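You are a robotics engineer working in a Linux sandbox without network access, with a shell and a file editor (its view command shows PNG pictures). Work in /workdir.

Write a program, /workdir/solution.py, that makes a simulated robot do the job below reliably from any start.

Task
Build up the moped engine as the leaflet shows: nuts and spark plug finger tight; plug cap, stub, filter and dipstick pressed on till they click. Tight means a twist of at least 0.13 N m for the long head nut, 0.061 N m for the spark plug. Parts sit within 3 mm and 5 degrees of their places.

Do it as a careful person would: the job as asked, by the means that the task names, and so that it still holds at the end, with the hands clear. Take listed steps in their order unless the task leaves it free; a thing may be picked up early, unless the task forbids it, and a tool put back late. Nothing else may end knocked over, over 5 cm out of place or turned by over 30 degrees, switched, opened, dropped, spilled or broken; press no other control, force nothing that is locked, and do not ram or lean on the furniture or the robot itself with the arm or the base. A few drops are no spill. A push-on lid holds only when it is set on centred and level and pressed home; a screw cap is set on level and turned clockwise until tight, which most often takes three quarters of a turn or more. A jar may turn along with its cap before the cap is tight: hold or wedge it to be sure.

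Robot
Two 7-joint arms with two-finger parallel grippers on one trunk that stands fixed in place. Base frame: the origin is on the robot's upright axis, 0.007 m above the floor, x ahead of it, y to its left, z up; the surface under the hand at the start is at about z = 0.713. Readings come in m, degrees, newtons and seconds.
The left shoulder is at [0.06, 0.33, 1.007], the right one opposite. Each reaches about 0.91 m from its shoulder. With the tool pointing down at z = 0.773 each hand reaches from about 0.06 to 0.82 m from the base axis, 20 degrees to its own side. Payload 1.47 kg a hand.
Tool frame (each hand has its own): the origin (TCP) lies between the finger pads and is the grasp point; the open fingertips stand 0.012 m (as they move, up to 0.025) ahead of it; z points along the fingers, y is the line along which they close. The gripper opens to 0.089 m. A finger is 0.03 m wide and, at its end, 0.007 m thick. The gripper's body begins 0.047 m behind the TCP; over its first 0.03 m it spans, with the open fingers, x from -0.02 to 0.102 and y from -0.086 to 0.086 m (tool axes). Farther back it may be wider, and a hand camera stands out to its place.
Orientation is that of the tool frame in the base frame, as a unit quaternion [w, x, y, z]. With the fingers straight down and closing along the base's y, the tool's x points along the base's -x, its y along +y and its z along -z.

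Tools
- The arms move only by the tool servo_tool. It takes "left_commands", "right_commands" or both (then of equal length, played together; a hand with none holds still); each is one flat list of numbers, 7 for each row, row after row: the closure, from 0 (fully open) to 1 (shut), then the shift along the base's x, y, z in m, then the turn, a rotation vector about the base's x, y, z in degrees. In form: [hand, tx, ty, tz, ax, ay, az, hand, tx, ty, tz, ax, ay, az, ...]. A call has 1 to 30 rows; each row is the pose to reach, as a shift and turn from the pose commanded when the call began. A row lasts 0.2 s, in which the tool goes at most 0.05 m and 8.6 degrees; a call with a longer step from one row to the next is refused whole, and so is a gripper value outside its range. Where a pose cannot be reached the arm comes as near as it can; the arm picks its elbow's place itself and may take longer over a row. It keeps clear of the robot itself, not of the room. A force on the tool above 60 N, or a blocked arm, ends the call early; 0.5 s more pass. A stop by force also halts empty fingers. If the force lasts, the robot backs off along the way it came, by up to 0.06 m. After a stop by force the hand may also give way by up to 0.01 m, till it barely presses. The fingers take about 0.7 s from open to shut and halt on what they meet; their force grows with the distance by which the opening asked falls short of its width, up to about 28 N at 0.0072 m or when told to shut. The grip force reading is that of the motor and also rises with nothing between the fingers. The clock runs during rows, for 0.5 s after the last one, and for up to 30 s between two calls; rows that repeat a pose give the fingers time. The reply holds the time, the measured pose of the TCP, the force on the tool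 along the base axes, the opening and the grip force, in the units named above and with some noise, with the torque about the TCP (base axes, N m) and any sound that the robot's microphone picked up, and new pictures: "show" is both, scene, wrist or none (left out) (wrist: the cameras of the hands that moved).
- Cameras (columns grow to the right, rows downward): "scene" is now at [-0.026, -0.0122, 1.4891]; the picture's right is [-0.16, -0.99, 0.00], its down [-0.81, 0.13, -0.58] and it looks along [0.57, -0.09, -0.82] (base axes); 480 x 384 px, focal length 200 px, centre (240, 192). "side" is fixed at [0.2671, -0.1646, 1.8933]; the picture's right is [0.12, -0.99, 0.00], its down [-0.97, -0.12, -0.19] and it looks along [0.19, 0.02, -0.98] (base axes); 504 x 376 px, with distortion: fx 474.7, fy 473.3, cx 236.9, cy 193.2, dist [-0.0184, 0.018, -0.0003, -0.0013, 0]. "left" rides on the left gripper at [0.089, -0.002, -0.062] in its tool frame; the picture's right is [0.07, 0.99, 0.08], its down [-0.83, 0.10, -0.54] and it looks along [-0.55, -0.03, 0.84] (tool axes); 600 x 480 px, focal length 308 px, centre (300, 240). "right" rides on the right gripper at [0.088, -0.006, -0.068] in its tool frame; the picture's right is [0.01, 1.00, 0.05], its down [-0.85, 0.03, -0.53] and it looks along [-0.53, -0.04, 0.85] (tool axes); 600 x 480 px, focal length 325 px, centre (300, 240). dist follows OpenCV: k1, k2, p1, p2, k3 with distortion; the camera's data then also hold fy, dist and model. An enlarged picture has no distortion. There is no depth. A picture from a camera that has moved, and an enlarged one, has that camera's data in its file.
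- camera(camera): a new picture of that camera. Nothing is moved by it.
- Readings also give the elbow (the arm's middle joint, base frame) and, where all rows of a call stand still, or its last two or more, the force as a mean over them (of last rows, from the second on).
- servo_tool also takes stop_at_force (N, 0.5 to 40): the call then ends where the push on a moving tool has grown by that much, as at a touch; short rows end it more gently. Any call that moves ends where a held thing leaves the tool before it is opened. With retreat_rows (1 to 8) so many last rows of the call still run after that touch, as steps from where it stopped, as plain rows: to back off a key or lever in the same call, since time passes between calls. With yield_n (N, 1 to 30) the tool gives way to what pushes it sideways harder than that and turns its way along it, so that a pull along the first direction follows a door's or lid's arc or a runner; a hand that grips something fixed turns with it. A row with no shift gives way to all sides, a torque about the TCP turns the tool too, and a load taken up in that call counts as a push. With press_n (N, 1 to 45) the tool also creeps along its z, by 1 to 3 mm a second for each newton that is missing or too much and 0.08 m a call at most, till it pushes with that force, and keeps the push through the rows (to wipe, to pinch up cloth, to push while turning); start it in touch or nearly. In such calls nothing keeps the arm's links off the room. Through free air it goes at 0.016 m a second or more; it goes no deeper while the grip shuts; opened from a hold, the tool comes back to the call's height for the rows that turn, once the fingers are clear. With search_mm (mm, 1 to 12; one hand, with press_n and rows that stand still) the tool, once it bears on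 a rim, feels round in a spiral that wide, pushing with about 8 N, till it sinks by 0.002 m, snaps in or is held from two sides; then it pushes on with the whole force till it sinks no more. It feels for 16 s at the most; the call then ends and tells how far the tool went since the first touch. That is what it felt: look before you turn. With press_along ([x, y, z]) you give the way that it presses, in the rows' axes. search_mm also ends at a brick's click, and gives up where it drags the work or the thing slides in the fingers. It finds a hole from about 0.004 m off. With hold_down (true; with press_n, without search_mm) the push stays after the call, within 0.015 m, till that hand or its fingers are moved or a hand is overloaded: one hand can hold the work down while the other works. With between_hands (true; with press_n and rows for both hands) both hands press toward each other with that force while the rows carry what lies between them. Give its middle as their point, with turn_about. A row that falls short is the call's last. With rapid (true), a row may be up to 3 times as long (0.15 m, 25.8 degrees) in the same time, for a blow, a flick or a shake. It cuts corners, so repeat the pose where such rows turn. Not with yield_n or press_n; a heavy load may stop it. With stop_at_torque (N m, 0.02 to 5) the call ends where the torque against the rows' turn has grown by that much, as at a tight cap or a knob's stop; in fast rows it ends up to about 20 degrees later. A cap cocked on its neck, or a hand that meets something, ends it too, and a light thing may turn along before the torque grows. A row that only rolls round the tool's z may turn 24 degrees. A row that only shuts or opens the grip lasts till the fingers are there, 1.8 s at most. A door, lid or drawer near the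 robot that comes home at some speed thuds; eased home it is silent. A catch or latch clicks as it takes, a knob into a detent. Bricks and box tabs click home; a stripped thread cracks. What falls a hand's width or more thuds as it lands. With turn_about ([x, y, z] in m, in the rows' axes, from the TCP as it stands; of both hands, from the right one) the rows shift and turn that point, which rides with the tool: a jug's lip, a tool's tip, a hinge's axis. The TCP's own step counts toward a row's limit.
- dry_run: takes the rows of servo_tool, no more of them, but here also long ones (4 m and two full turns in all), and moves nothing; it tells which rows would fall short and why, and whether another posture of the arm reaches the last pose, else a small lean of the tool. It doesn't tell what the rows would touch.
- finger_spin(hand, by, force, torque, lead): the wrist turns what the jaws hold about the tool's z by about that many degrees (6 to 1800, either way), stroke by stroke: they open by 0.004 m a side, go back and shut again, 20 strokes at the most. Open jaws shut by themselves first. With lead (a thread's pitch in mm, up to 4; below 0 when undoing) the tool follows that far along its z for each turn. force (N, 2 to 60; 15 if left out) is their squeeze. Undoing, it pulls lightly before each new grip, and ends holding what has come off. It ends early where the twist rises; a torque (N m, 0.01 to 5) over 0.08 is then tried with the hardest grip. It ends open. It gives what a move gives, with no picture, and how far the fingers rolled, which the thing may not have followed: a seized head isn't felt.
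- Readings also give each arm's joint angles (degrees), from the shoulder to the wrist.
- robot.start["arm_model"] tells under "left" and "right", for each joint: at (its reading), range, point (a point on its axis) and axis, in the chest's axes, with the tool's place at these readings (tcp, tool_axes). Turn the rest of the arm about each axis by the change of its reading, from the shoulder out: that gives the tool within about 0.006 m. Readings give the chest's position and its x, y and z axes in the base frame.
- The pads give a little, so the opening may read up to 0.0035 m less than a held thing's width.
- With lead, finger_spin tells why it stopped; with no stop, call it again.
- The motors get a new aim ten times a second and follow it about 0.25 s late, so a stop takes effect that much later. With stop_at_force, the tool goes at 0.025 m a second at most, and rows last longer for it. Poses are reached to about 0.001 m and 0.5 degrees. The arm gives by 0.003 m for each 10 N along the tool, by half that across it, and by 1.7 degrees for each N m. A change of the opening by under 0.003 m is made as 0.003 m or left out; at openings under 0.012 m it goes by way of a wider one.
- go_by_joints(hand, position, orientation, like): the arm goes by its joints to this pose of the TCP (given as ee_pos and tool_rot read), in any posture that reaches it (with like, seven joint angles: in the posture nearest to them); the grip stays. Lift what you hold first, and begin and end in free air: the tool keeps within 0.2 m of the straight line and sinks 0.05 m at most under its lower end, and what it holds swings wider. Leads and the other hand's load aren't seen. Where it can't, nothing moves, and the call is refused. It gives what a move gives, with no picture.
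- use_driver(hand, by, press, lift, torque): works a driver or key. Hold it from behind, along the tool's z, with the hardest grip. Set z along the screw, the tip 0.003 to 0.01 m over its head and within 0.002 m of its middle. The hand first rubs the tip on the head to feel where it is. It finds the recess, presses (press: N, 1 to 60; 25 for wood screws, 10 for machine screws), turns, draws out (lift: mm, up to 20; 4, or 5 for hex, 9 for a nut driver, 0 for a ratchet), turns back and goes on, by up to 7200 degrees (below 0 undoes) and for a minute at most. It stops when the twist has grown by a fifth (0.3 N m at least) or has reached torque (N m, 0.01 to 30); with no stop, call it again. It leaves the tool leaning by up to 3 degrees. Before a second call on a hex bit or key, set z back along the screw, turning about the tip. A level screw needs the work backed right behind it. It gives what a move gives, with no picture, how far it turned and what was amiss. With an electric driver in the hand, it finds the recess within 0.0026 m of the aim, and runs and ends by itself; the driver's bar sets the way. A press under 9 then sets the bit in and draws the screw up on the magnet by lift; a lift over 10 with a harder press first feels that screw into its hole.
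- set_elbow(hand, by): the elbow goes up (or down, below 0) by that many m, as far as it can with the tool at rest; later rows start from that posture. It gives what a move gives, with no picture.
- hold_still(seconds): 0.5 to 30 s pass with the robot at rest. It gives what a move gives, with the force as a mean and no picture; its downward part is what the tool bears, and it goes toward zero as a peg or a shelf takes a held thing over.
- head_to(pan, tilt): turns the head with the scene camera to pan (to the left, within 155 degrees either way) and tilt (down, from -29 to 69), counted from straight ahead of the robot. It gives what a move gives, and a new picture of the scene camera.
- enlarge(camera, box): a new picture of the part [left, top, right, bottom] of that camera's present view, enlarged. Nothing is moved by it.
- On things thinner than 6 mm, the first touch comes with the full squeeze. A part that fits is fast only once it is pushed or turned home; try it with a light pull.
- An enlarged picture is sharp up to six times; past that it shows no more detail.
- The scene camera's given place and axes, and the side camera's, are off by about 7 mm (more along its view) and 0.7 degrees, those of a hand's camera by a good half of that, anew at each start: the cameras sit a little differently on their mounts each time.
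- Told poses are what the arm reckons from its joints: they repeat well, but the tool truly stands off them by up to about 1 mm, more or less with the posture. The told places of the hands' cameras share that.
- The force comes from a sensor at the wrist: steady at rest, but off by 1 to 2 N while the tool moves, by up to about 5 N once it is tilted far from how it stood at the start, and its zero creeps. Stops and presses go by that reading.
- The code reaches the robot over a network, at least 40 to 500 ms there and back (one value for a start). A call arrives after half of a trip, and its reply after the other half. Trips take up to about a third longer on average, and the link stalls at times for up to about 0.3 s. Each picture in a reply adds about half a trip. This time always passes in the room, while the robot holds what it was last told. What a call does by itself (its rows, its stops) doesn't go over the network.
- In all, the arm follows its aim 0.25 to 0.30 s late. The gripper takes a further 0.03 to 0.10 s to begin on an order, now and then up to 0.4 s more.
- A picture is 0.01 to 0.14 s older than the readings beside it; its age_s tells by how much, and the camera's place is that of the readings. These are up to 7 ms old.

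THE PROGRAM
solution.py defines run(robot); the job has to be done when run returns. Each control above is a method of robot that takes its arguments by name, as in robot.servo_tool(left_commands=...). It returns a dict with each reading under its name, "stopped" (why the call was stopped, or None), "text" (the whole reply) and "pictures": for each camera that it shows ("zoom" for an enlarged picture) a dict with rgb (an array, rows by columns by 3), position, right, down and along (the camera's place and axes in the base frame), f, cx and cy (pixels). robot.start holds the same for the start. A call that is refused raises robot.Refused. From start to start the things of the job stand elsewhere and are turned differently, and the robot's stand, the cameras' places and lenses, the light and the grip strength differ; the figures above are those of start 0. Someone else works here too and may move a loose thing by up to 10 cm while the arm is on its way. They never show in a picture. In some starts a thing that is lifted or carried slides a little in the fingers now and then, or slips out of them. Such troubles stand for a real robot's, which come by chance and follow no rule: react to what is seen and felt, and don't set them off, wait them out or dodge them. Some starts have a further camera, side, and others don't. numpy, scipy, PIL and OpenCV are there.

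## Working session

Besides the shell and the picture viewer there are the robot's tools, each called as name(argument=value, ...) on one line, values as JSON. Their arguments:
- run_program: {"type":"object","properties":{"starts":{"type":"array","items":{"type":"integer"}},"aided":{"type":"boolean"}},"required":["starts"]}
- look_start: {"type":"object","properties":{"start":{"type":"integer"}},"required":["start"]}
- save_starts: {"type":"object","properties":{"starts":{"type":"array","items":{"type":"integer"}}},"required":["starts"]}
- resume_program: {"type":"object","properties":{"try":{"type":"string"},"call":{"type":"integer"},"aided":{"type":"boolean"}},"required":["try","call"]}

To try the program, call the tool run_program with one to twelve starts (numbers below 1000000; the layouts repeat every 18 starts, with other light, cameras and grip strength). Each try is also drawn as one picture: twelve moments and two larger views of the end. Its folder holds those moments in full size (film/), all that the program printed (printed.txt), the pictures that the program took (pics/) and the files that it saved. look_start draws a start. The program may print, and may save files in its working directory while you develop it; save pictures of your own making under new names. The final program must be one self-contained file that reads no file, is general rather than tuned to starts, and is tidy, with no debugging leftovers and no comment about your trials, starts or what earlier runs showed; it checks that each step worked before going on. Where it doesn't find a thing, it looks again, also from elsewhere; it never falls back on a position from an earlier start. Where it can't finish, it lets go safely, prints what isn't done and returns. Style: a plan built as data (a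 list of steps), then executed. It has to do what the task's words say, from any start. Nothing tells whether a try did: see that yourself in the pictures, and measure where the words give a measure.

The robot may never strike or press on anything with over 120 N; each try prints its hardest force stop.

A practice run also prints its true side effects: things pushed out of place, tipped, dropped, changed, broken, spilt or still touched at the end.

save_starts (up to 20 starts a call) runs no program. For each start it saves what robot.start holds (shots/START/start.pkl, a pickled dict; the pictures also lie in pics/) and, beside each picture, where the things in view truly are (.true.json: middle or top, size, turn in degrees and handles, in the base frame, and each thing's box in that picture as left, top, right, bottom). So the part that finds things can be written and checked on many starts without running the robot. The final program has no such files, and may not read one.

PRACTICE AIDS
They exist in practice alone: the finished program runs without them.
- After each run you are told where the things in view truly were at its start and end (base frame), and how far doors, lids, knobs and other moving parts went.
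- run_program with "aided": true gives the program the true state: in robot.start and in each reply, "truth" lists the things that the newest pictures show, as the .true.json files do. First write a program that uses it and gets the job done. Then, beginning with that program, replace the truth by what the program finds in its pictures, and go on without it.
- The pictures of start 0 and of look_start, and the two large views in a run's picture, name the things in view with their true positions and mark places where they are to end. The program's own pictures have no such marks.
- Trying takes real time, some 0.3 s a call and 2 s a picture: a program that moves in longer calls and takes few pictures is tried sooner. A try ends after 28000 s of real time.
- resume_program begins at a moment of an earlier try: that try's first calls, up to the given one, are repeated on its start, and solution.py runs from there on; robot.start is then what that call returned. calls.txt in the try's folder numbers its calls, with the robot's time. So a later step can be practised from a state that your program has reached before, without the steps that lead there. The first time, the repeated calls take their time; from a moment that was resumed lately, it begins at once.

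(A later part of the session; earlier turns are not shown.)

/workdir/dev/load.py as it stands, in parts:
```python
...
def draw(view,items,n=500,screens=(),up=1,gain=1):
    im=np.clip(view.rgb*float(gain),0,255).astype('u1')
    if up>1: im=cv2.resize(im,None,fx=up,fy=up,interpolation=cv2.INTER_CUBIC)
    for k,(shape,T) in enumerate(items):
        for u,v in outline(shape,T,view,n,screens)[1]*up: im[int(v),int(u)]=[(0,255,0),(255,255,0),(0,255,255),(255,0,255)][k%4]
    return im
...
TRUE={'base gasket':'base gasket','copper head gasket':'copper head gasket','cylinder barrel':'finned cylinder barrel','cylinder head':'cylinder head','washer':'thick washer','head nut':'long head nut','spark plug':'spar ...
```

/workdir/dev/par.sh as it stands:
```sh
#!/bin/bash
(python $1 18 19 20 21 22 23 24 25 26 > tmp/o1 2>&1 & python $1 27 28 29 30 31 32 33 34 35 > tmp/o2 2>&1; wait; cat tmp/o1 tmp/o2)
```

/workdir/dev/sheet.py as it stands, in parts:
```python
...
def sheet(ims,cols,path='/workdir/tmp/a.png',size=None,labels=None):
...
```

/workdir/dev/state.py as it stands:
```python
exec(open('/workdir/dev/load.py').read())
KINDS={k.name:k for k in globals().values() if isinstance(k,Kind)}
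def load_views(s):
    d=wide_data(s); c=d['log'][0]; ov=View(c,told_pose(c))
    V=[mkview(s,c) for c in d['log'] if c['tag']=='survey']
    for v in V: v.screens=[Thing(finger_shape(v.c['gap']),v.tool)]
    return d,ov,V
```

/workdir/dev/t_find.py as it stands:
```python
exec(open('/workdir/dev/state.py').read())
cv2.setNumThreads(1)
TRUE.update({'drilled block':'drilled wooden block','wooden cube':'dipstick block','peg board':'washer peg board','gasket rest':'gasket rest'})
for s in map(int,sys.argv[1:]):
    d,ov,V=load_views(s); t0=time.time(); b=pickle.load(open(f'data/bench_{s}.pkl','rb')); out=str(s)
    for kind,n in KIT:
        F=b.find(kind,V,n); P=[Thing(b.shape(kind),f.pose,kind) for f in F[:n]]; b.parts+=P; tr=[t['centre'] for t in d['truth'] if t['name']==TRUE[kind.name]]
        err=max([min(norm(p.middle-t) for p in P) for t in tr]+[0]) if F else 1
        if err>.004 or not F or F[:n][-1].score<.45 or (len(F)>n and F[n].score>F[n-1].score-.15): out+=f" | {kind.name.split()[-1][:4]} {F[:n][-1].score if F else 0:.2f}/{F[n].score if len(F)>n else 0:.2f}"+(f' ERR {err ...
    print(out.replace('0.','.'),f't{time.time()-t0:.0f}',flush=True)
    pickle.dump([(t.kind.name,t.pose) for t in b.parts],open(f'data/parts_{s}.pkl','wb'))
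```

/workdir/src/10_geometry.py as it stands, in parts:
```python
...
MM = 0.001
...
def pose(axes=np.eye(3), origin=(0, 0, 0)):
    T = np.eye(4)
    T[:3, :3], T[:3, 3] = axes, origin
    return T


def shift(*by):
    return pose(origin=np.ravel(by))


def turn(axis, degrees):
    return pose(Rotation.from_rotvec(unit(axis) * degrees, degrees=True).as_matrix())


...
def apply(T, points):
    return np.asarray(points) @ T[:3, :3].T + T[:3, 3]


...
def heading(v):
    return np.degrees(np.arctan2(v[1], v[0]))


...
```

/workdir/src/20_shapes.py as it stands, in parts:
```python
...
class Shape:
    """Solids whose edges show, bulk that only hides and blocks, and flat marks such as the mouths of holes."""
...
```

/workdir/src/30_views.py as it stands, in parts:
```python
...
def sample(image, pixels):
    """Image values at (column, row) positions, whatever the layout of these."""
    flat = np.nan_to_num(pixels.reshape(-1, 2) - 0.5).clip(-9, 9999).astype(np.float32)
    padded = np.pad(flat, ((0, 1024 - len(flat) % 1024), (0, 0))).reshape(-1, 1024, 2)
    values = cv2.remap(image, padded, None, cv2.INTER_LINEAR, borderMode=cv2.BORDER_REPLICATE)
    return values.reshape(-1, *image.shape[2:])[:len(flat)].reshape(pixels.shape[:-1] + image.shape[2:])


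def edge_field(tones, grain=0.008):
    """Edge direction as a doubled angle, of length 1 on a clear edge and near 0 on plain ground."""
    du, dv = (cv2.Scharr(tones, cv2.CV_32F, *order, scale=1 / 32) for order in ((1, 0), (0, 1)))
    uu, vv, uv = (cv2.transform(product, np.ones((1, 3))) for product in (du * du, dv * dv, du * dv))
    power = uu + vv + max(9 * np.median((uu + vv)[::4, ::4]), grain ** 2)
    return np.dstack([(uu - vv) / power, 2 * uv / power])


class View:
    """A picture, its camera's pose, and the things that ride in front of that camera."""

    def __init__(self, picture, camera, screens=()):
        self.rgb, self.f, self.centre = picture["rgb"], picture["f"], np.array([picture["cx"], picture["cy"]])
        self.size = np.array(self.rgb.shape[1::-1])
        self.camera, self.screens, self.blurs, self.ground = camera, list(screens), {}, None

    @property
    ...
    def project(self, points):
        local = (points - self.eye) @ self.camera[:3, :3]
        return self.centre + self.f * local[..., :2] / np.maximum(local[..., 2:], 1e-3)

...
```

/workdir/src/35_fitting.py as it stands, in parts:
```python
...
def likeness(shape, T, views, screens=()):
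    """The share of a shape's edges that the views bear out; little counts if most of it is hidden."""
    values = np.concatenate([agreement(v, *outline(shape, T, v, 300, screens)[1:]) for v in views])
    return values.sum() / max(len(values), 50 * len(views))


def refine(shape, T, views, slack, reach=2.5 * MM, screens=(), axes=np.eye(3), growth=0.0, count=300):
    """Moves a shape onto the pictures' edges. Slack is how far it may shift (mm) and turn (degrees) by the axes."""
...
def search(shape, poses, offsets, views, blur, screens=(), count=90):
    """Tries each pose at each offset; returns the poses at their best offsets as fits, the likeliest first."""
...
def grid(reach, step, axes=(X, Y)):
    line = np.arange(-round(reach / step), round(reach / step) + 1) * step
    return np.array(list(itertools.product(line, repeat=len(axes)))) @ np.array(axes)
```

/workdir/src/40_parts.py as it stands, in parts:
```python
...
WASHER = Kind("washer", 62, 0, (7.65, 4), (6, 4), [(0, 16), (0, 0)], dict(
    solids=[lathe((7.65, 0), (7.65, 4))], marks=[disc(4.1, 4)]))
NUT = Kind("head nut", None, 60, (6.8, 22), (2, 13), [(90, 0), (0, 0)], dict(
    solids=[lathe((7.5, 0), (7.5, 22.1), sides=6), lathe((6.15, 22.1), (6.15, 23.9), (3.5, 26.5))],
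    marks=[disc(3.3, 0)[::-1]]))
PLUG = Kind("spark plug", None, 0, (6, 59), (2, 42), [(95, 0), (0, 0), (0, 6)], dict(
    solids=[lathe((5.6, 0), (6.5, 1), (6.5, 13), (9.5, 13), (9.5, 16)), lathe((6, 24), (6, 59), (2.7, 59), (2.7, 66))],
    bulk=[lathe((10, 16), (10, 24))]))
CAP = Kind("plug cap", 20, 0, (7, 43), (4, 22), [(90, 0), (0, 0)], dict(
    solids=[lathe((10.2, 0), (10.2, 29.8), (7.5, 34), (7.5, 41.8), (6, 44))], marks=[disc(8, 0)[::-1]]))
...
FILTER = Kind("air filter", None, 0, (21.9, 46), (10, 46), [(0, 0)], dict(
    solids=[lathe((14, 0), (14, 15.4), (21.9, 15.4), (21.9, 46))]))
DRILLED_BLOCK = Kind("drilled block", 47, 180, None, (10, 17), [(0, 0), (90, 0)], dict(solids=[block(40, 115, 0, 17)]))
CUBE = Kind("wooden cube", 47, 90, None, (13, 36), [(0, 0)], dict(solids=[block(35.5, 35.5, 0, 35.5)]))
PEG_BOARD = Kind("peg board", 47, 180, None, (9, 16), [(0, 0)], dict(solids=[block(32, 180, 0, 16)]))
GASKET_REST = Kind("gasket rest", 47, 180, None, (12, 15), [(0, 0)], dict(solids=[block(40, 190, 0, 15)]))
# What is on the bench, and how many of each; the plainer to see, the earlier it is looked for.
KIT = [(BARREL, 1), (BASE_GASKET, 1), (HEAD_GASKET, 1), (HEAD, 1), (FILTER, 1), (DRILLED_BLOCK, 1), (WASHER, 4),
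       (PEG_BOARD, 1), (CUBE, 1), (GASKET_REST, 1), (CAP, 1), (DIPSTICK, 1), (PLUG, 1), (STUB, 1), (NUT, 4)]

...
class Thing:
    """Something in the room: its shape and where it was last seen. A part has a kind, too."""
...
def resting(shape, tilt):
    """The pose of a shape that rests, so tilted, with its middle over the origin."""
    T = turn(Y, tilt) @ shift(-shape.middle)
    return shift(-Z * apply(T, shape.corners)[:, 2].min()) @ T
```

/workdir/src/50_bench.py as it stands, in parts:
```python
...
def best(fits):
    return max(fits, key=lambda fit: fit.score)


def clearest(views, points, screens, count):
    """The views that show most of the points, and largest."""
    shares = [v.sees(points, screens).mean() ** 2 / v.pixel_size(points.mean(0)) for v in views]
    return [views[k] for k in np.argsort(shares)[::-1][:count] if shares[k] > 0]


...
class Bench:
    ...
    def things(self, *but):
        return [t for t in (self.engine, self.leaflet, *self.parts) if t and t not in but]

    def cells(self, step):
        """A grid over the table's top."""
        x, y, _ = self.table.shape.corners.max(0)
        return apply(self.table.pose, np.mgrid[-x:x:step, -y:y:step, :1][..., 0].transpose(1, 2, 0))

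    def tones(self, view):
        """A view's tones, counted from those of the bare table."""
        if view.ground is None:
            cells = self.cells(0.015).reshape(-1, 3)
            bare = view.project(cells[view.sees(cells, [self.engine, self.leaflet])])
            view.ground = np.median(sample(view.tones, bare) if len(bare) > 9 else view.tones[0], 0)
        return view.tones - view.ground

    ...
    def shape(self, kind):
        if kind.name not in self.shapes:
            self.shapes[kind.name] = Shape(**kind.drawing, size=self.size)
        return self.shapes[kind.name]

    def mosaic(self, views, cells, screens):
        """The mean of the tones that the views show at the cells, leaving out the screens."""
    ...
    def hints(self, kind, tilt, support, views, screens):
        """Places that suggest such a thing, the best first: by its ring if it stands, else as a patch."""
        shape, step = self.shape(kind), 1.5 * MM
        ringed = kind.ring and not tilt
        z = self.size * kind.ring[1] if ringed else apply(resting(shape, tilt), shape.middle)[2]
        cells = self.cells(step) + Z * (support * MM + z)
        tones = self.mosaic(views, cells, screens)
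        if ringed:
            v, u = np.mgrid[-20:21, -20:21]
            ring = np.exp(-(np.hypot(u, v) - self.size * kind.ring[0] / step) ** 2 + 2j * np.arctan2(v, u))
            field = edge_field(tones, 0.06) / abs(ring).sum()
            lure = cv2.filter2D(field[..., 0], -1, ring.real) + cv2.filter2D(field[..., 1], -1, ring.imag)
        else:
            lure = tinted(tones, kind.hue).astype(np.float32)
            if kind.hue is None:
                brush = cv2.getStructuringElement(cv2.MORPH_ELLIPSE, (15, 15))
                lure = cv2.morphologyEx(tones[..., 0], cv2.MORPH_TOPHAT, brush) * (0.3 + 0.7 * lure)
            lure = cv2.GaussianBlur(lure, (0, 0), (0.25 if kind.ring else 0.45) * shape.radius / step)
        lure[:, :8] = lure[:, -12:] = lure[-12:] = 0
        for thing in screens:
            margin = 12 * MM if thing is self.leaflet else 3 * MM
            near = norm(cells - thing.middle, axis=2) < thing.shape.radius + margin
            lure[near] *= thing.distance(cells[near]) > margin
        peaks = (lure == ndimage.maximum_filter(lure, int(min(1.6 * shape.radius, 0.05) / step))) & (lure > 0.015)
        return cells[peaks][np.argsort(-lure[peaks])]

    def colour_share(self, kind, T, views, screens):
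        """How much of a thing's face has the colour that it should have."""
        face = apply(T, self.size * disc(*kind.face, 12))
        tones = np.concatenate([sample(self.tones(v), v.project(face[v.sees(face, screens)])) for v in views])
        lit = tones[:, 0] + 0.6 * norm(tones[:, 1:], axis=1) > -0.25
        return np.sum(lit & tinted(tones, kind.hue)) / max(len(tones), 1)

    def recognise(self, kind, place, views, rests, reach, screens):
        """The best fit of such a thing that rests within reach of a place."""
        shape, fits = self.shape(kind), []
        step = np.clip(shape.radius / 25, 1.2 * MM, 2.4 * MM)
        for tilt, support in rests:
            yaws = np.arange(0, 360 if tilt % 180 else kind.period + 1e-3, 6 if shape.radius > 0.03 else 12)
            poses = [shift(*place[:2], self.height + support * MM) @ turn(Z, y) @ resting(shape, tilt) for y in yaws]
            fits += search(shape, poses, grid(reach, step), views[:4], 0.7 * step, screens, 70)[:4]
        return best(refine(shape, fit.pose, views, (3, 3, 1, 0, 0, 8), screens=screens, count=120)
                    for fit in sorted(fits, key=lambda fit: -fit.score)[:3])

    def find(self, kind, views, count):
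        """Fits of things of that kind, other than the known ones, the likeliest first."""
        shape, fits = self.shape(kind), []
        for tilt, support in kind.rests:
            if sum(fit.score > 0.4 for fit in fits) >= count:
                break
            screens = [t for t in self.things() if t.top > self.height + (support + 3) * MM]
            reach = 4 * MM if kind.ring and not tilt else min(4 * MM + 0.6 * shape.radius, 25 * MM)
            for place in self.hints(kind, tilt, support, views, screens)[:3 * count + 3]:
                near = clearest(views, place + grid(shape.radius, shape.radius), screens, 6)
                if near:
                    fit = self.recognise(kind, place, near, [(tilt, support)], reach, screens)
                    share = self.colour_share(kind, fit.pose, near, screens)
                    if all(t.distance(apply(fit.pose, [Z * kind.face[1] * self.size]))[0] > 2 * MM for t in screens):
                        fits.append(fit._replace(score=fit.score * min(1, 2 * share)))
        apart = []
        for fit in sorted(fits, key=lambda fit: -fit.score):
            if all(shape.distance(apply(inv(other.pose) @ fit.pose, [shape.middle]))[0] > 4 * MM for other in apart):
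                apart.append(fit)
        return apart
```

View /workdir/tmp/a.png

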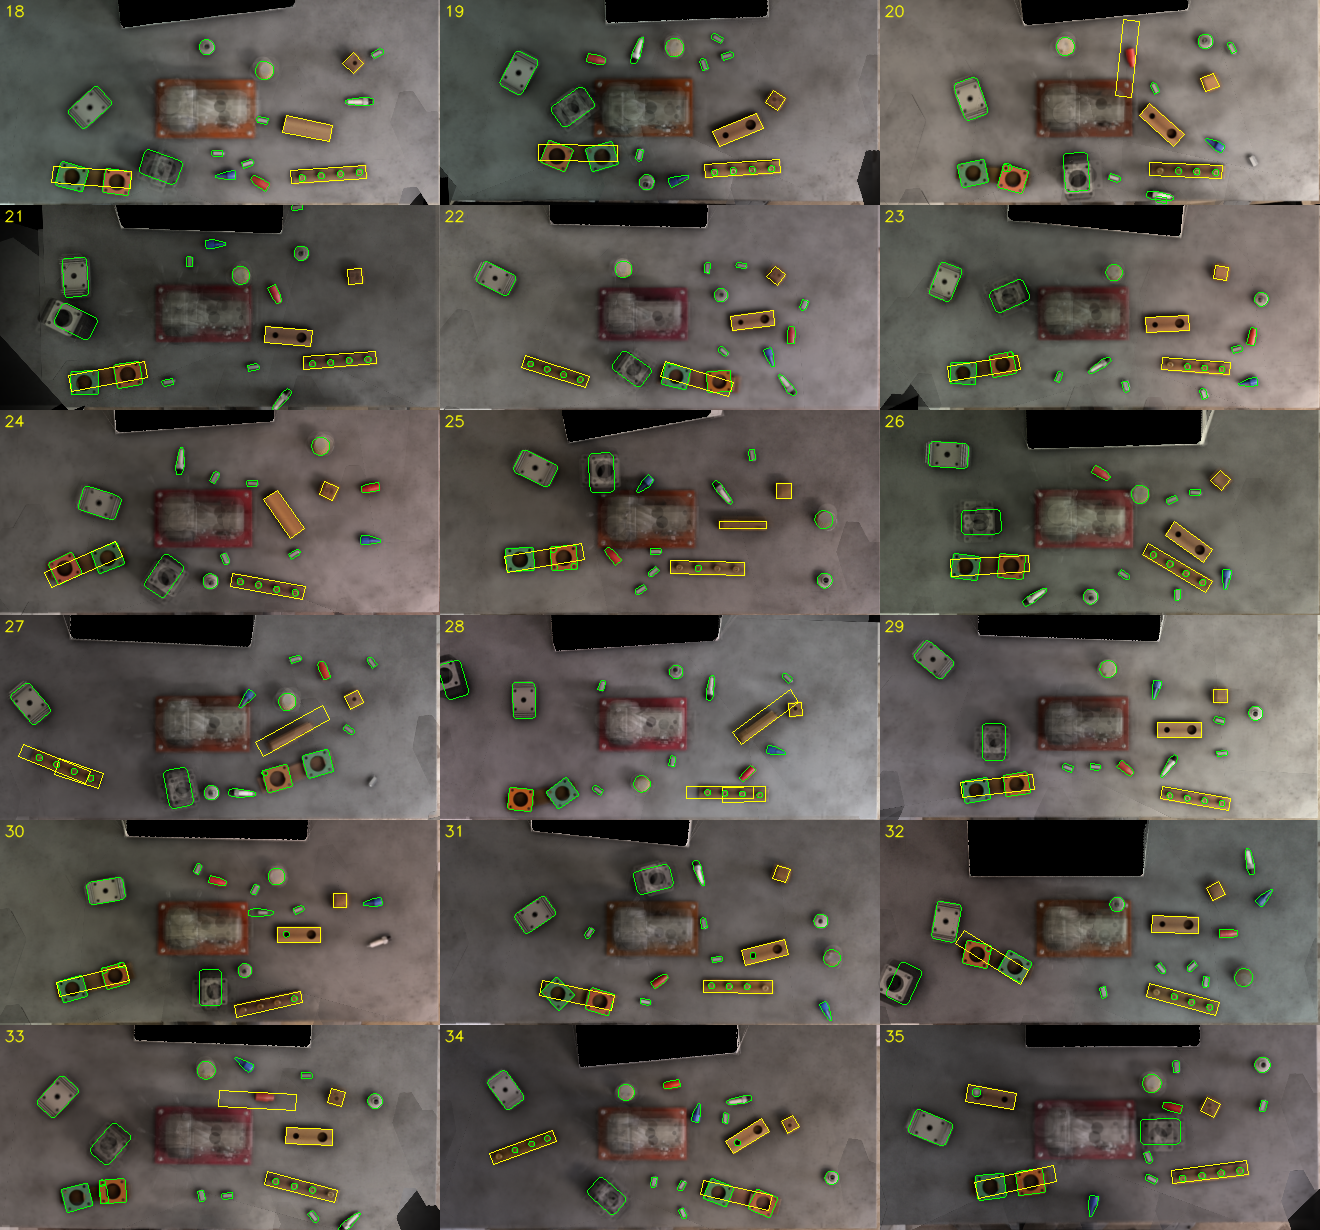

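```bash
cd /workdir && python - <<'E'
p='/workdir/src/40_parts.py'; s=open(p).read()
s=s.replace('''(FILTER, 1), (DRILLED_BLOCK, 1), (WASHER, 4),
       (PEG_BOARD, 1), (CUBE, 1), (GASKET_REST, 1), (CAP, 1),''','''(FILTER, 1), (PEG_BOARD, 1), (DRILLED_BLOCK, 1),
       (CUBE, 1), (WASHER, 4), (CAP, 1),''')
open(p,'w').write(s)
p='/workdir/src/50_bench.py'; s=open(p).read()
s=s.replace("screens = [t for t in self.things() if t.top > self.height + (support + 3) * MM]","screens = [t for t in self.things() if not (support > 10 and t.kind in (PEG_BOARD, GASKET_REST))]")
open(p,'w').write(s)
E
python - <<'E'
exec(open('/workdir/dev/state.py').read())
ims=[]
for s,kind in((20,NUT),(27,NUT),(30,PLUG)):
    d,ov,V=load_views(s); b=pickle.load(open(f'data/bench_{s}.pkl','rb'))
    P=pickle.load(open(f'data/parts_{s}.pkl','rb'))
    b.parts=[Thing(b.shape(KINDS[n]),T,KINDS[n]) for n,T in P if n not in('head nut','gasket rest',kind.name)]
    t=max([np.array(t['centre']) for t in d['truth'] if t['name']==TRUE[kind.name]],key=lambda c:min(norm(T[:3,3]-c) for n,T in P if n==kind.name))
    H=b.hints(kind,*kind.rests[0],V,b.things()); k=norm(H-t,axis=1).argmin(); print(s,len(H),k,norm(H[k]-t))
    sh=b.shape(kind); near=clearest(V,H[k]+grid(sh.radius,sh.radius),b.things(),6)
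    f=b.recognise(kind,H[k],near,kind.rests[:1],min(.025,4*MM+.6*sh.radius),b.things()); print(f.score,b.colour_share(kind,f.pose,near,b.things()),norm(apply(f.pose,sh.middle)-t),len(near))
    for v in near[:4]:
        print(sample(b.tones(v),v.project(t+Z*.005)))
        im=draw(v,[(sh,f.pose)],100,up=4); u,w=(v.project(t)*4).astype(int); ims.append(im[max(w-120,0):w+120,max(u-150,0):u+150])
sheet(ims,4)
E
```

```text
20 369 15 0.0036842995504526026
0.4193042474482218 1.0 0.0027975168560676255 6
[ 0.451  -0.0173 -0.0229]
[ 0.2646 -0.0016 -0.0007]
[ 0.6921 -0.0628 -0.0654]
[ 0.4802 -0.0597 -0.0619]
27 386 6 0.003483843733551305
0.3877797809592051 0.16666666666666666 0.008602667400885946 5
[ 0.688  -0.0233 -0.0231]
[ 0.2539 -0.0192 -0.0025]
[ 0.3288 -0.0138 -0.0097]
[ 0.4941 -0.0228 -0.0224]
30 81 6 0.00506378336738929
0.42162176905440846 1.0 0.0013185689527842014 6
[0.6876 0.0264 0.0292]
[0.5453 0.0225 0.0292]
[0.5283 0.0305 0.0346]
[0.568  0.0208 0.0283]
```

View /workdir/tmp/a.png

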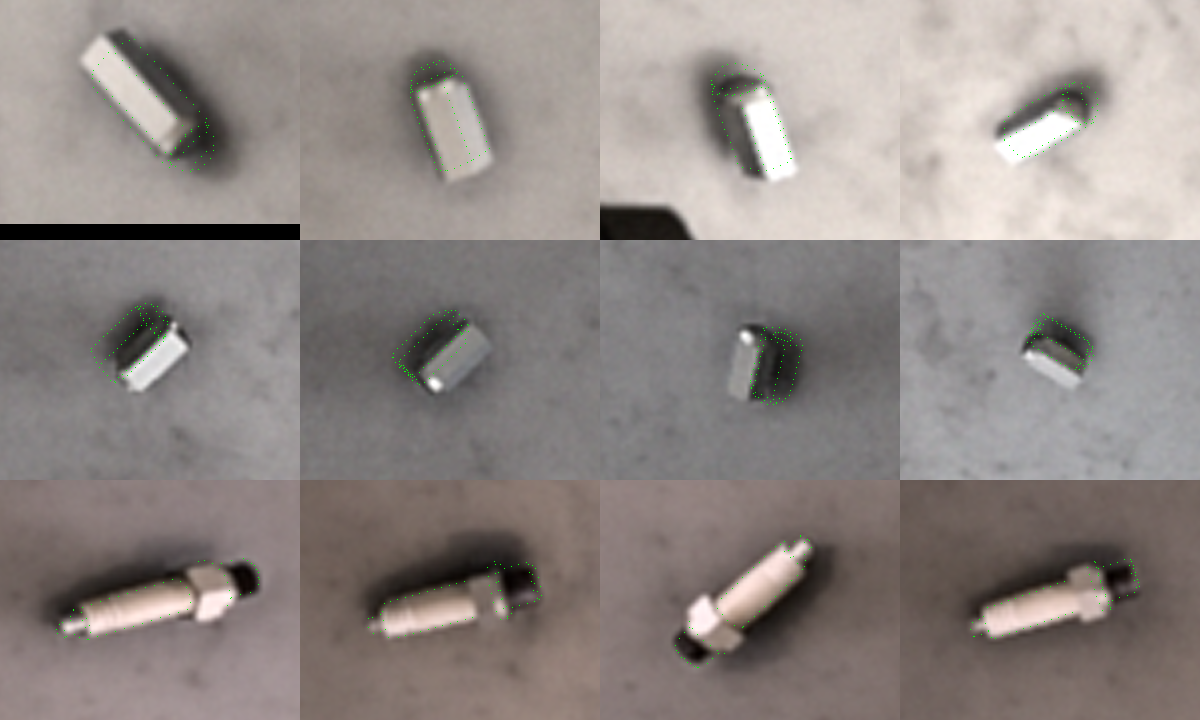

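```bash
cd /workdir && python - <<'E'
exec(open('/workdir/dev/state.py').read())
ims=[]
for s,kind in((20,NUT),(30,PLUG)):
    d,ov,V=load_views(s); b=pickle.load(open(f'data/bench_{s}.pkl','rb'))
    P=pickle.load(open(f'data/parts_{s}.pkl','rb'))
    b.parts=[Thing(b.shape(KINDS[n]),T,KINDS[n]) for n,T in P if n not in('head nut','gasket rest',kind.name)]
    H=b.hints(kind,*kind.rests[0],V,b.things())
    m=b.mosaic(V,b.cells(.0015)+Z*.0065,b.things()); im=np.dstack([(m[...,0]*200+100).clip(0,255).astype('u1')]*3)
    for k,h in enumerate(H[:16]):
        p=(apply(inv(b.table.pose),h)[:2]+(.35,.6))/.0015; cv2.circle(im,(int(p[1]),int(p[0])),12,(0,255,0)); cv2.putText(im,str(k),(int(p[1])+12,int(p[0])+12),0,.4,(255,255,0))
    ims.append(im)
sheet(ims,2)
E
```

```text
(no output)
```

View /workdir/tmp/a.png

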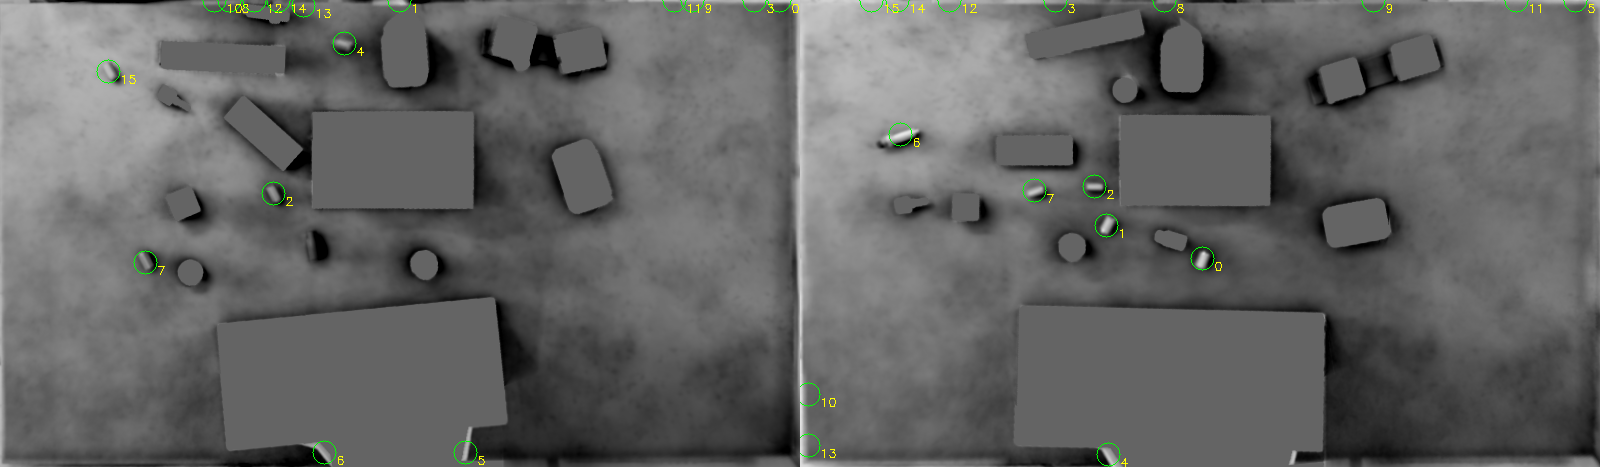

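```bash
cd /workdir && python - <<'E'
p='/workdir/src/50_bench.py'; s=open(p).read()
s=s.replace("        lure[:, :8] = lure[:, -12:] = lure[-12:] = 0\n","")
s=s.replace("""(lure > 0.015)
        return""","""(lure > 0.015)
        peaks[:4] = peaks[-50:] = peaks[:, :8] = peaks[:, -16:] = False
        return""")
s=s.replace("[:3 * count + 3]","[:2 * count + (3 if kind.hue else 7)]")
open(p,'w').write(s)
p='/workdir/src/30_views.py'; s=open(p).read()
a=s.index("def edge_field"); b=s.index("class View")
s=s[:a]+'''def edge_field(tones, grain=0.008):
    """Edge direction as a doubled angle, of length 1 on a sharp edge and near 0 on plain ground or soft shadow."""
    du, dv = (cv2.Scharr(tones, cv2.CV_32F, *order, scale=1 / 32) for order in ((1, 0), (0, 1)))
    soft = cv2.GaussianBlur(du, (0, 0), 3) ** 2 + cv2.GaussianBlur(dv, (0, 0), 3) ** 2
    uu, vv, uv, soft = (cv2.transform(product, np.ones((1, 3))) for product in (du * du, dv * dv, du * dv, soft))
    power = uu + vv + SOFT * soft + max(9 * np.median((uu + vv)[::4, ::4]), grain ** 2)
    return np.dstack([(uu - vv) / power, 2 * uv / power])

SOFT = float(os.environ.get("SOFT", 2))

'''+s[b:]
open(p,'w').write(s)
E
SOFT=0 bash dev/par.sh dev/t_find.py
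```

```text
18 | wash .50/.37 | nut .35/.18 ERR 5 t42
19 | boar .39/.31 | nut .45/.15 ERR 4 t39
20 | nut .40/.14 ERR 5 t42
21 | boar .42/.29 | plug .43/.22 | nut .33/.15 ERR 5 t41
22 | nut .44/.15 ERR 5 t35
23 | nut .40/.15 t34
24 | nut .39/.13 ERR 5 t43
25 | cap .79/.72 | nut .42/.28 t35
26 | boar .39/.05 | nut .44/.24 ERR 5 t33
27 | bloc .40/.31 | dips .42/.00 | nut .40/.15 ERR 146 t41
28 | plug .37/.27 | nut .34/.24 ERR 6 t46
29 | nut .43/.17 t35
30 | wash .44/.01 | plug .42/.28 | nut .41/.11 t36
31 | boar .36/.31 | wash .44/.21 | nut .42/.14 ERR 4 t34
32 | plug .41/.22 | stub .50/.01 ERR 6 | nut .37/.26 t40
33 | plug .43/.25 | nut .44/.16 ERR 4 t34
34 t37
35 | boar .68/.28 ERR 6 | nut .46/.17 ERR 4 t36
```

```bash
cd /workdir && sed -i 's/score<.45/score<.3/; s/score-.15/score-.1/' dev/t_find.py && SOFT=2 bash dev/par.sh dev/t_find.py
```

```text
18 | nut .28/.12 ERR 5 t45
19 | boar .23/.22 | bloc .31/.25 | nut .35/.09 ERR 5 t49
20 | nut .33/.13 ERR 5 t45
21 | boar .30/.23 | nut .28/.12 ERR 5 t45
22 | nut .35/.19 ERR 5 t42
23 | nut .36/.13 ERR 6 t43
24 | nut .33/.04 ERR 5 t47
25 t44
26 | nut .37/.18 ERR 5 t38
27 | nut .31/.18 ERR 143 t44
28 | plug .28/.19 | stub .39/.11 ERR 6 | nut .31/.19 ERR 4 t47
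29 t40
30 t46
31 | boar .27/.23 | nut .33/.10 ERR 4 t45
32 t44
33 | nut .39/.12 ERR 4 t44
34 t44
35 | boar .51/.21 ERR 6 | nut .35/.12 ERR 4 t43
```

```bash
cd /workdir && python - <<'E'
p='/workdir/src/30_views.py'; s=open(p).read()
a=s.index("def edge_field"); b=s.index("class View")
s=s[:a]+'''def edge_field(tones, grain=0.008):
    """Edge direction as a doubled angle, of length 1 on a clear edge and near 0 on plain ground."""
    du, dv = (cv2.Scharr(tones, cv2.CV_32F, *order, scale=1 / 32) for order in ((1, 0), (0, 1)))
    uu, vv, uv = (cv2.transform(product, np.ones((1, 3))) for product in (du * du, dv * dv, du * dv))
    power = uu + vv + max(9 * np.median((uu + vv)[::4, ::4]), grain ** 2)
    return np.dstack([(uu - vv) / power, 2 * uv / power])


'''+s[b:]
open(p,'w').write(s)
p='/workdir/src/50_bench.py'; s=open(p).read()
s=s.replace("min(4 * MM + 0.6 * shape.radius, 25 * MM)","min(shape.radius / 2, 25 * MM)")
open(p,'w').write(s)
E
python - <<'E'
exec(open('/workdir/dev/state.py').read())
for s in (19,21,27,28,31):
    d,ov,V=load_views(s); b=pickle.load(open(f'data/bench_{s}.pkl','rb'))
    P=pickle.load(open(f'data/parts_{s}.pkl','rb'))
    b.parts=[Thing(b.shape(KINDS[n]),T,KINDS[n]) for n,T in P[:5]]
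    for kind in (PEG_BOARD,DRILLED_BLOCK):
        out=[]
        for f in b.find(kind,V,2)[:2]:
            near=clearest(V,f.pose[:3,3]+grid(.09,.09),b.things(),6)
            out.append((round(likeness(b.shape(kind),f.pose,near,b.things()),2),round(b.colour_share(kind,f.pose,near,b.things()),2),*np.median([sample(b.tones(v),v.project(apply(f.pose,[0,0,.016]))) for v in near],0).round(2)))
        print(s,kind.name,np.array(out).ravel())
E
```

```text
19 peg board [ 0.42  0.58 -0.47  0.26  0.24  0.34  0.72 -0.06  0.27  0.27]
19 drilled block [ 0.86  1.   -0.07  0.29  0.27  0.56  0.53 -0.45  0.25  0.28]
21 peg board [ 0.39  0.96 -0.33  0.31  0.33  0.35  0.42 -0.62  0.16  0.12]
21 drilled block [ 0.8   1.   -0.    0.24  0.2   0.54  0.75 -0.37  0.3   0.28]
27 peg board [ 0.79  1.   -0.25  0.3   0.33  0.33  0.81  0.04  0.25  0.3 ]
27 drilled block [ 0.51  1.   -0.37  0.3   0.31  0.4   1.   -0.08  0.26  0.23]
28 peg board [ 0.65  0.74 -0.34  0.2   0.23  0.39  0.77 -0.12  0.25  0.37]
28 drilled block [ 0.82  0.81 -0.18  0.25  0.38  0.38  0.78 -0.01  0.22  0.35]
31 peg board [ 0.37  0.72 -0.35  0.2   0.34  0.31  0.72 -0.5   0.29  0.37]
31 drilled block [ 0.84  1.   -0.02  0.3   0.37  0.42  0.6  -0.38  0.2   0.32]
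```

```bash
cd /workdir && python - <<'E'
p='/workdir/src/50_bench.py'; s=open(p).read()
s=s.replace('''        return best(refine(shape, fit.pose, views, (3, 3, 1, 0, 0, 8), screens=screens, count=120)
''','''        window, growth = (2.5 * MM, 0) if kind.ring else (8 * MM, 0.05)
        return best(refine(shape, fit.pose, views, (3, 3, 1, 0, 0, 8), window, screens, growth=growth, count=120)
''')
s+='''    def find_kit(self, views):
        """Adds whatever the views show of the things that are not yet known."""
        for kind, count in KIT:
            missing = count - len(self.all_of(kind))
            for fit in self.find(kind, views, missing)[:missing]:
                if fit.score > 0.24:
                    self.parts.append(Thing(Shape(**kind.drawing, size=self.size * fit.growth), fit.pose, kind))
        gaskets = [g.middle for g in self.all_of(BASE_GASKET, HEAD_GASKET) if 0.01 < g.top - self.height < 0.025]
        if len(gaskets) == 2 and not self.all_of(GASKET_REST):
            at = shift(*np.mean(gaskets, 0)[:2], self.height) @ turn(Z, heading(gaskets[0] - gaskets[1]) + 90)
            self.parts.append(Thing(Shape(**GASKET_REST.drawing, size=MM), at, GASKET_REST))


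'''
s=s.replace("        return apart\n\n\n","        return apart\n\n")
s=s.replace('''    def cells(self''','''    def all_of(self, *kinds):
        return [part for part in self.parts if part.kind.name in [kind.name for kind in kinds]]

    def cells(self''')
s=s.replace("screens = [t for t in self.things() if not (support > 10 and t.kind in (PEG_BOARD, GASKET_REST))]","screens = self.things(*self.all_of(PEG_BOARD, GASKET_REST)) if support > 10 else self.things()")
open(p,'w').write(s)
E
sed -i 's/score-.1)/score-.15)/' dev/t_find.py; bash dev/par.sh dev/t_find.py
```

```text
18 | wash .50/.37 | nut .35/.19 ERR 5 t40
19 | bloc .51/.39 | wash .55/.45 | nut .45/.20 ERR 4 t35
20 | nut .40/.16 ERR 5 t39
21 | boar .44/.35 | nut .33/.15 ERR 5 t39
22 | nut .44/.15 ERR 5 t35
23 t33
24 | nut .39/.14 ERR 5 t40
25 | nut .42/.28 t33
26 | nut .44/.26 ERR 5 t33
27 | nut .40/.22 ERR 143 t41
28 | bloc .40/.30 | plug .37/.27 | nut .34/.24 ERR 4 t41
29 | boar .83/.42 ERR 11 t33
30 | plug .42/.28 t34
31 | boar .34/.34 | nut .42/.13 ERR 4 t34
32 | stub .50/.01 ERR 6 t38
33 | nut .44/.12 ERR 4 t33
34 t34
35 | boar .68/.29 ERR 6 | nut .46/.17 ERR 4 t35
```

```bash
cd /workdir && python - <<'E'
exec(open('/workdir/dev/state.py').read())
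s,kind=27,NUT
d,ov,V=load_views(s); b=pickle.load(open(f'data/bench_{s}.pkl','rb'))
P=pickle.load(open(f'data/parts_{s}.pkl','rb'))
b.parts=[Thing(b.shape(KINDS[n]),T,KINDS[n]) for n,T in P if n not in('head nut','gasket rest',kind.name)]
t=max([np.array(t['centre']) for t in d['truth'] if t['name']==TRUE[kind.name]],key=lambda c:min(norm(T[:3,3]-c) for n,T in P if n==kind.name))
H=b.hints(kind,*kind.rests[0],V,b.things()); k=norm(H-t,axis=1).argmin(); print(s,len(H),k,H[k]-t)
sh=b.shape(kind); near=clearest(V,H[k]+grid(sh.radius,sh.radius),b.things(),6)
poses = [shift(*H[k][:2], b.height) @ turn(Z, y) @ resting(sh, 90) for y in range(0,360,12)]
for f in search(sh,poses,grid(.0075,.0012),near[:4],.00084,b.things(),70)[:8]:
    g=refine(sh,f.pose,near,(3,3,1,0,0,8),screens=b.things(),count=120); g2=refine(sh,f.pose,near,(3,3,1,0,0,8),1.2*MM,screens=b.things(),count=120)
    print(round(f.score,2),(apply(f.pose,sh.middle)-t)*1000,round(heading(f.pose[:,2])),round(g.score,2),(apply(g.pose,sh.middle)-t)*1000,b.colour_share(kind,g.pose,near,b.things()),g2.score)
E
```

```text
27 321 2 [-0.0024 -0.0023 -0.001 ]
0.31 [ 4.7744  4.9173 -1.0212] -36 0.39 [ 5.045   6.2895 -2.0909] 0.21666666666666667 0.38984713991716274
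0.28 [-0.0256  0.1173 -1.0212] 132 0.28 [ 0.5441  0.3677 -0.6759] 1.0 0.279095597722298
0.28 [ 2.3744 -2.2827 -1.0212] -48 0.32 [ 2.2129 -1.69   -1.6779] 1.0 0.3149330713747929
0.26 [-2.4256  2.5173 -1.0212] 144 0.29 [-1.4033  1.5946 -1.3133] 1.0 0.2876376592239822
0.26 [ 4.7744  4.9173 -1.0212] -24 0.38 [ 4.99    5.4935 -2.7129] 0.25 0.38179773942054607
0.25 [-0.0256  1.3173 -1.0212] 120 0.28 [ 0.0226  1.0823 -0.6072] 1.0 0.2777637620382027
0.25 [ 3.5744  4.9173 -1.0212] -12 0.25 [ 4.0391  3.6396 -2.6176] 0.5333333333333333 0.24714546386393169
0.24 [ 1.1744 -1.0827 -1.0212] -60 0.32 [ 2.1619 -1.4102 -1.2772] 1.0 0.31633862250468653
```

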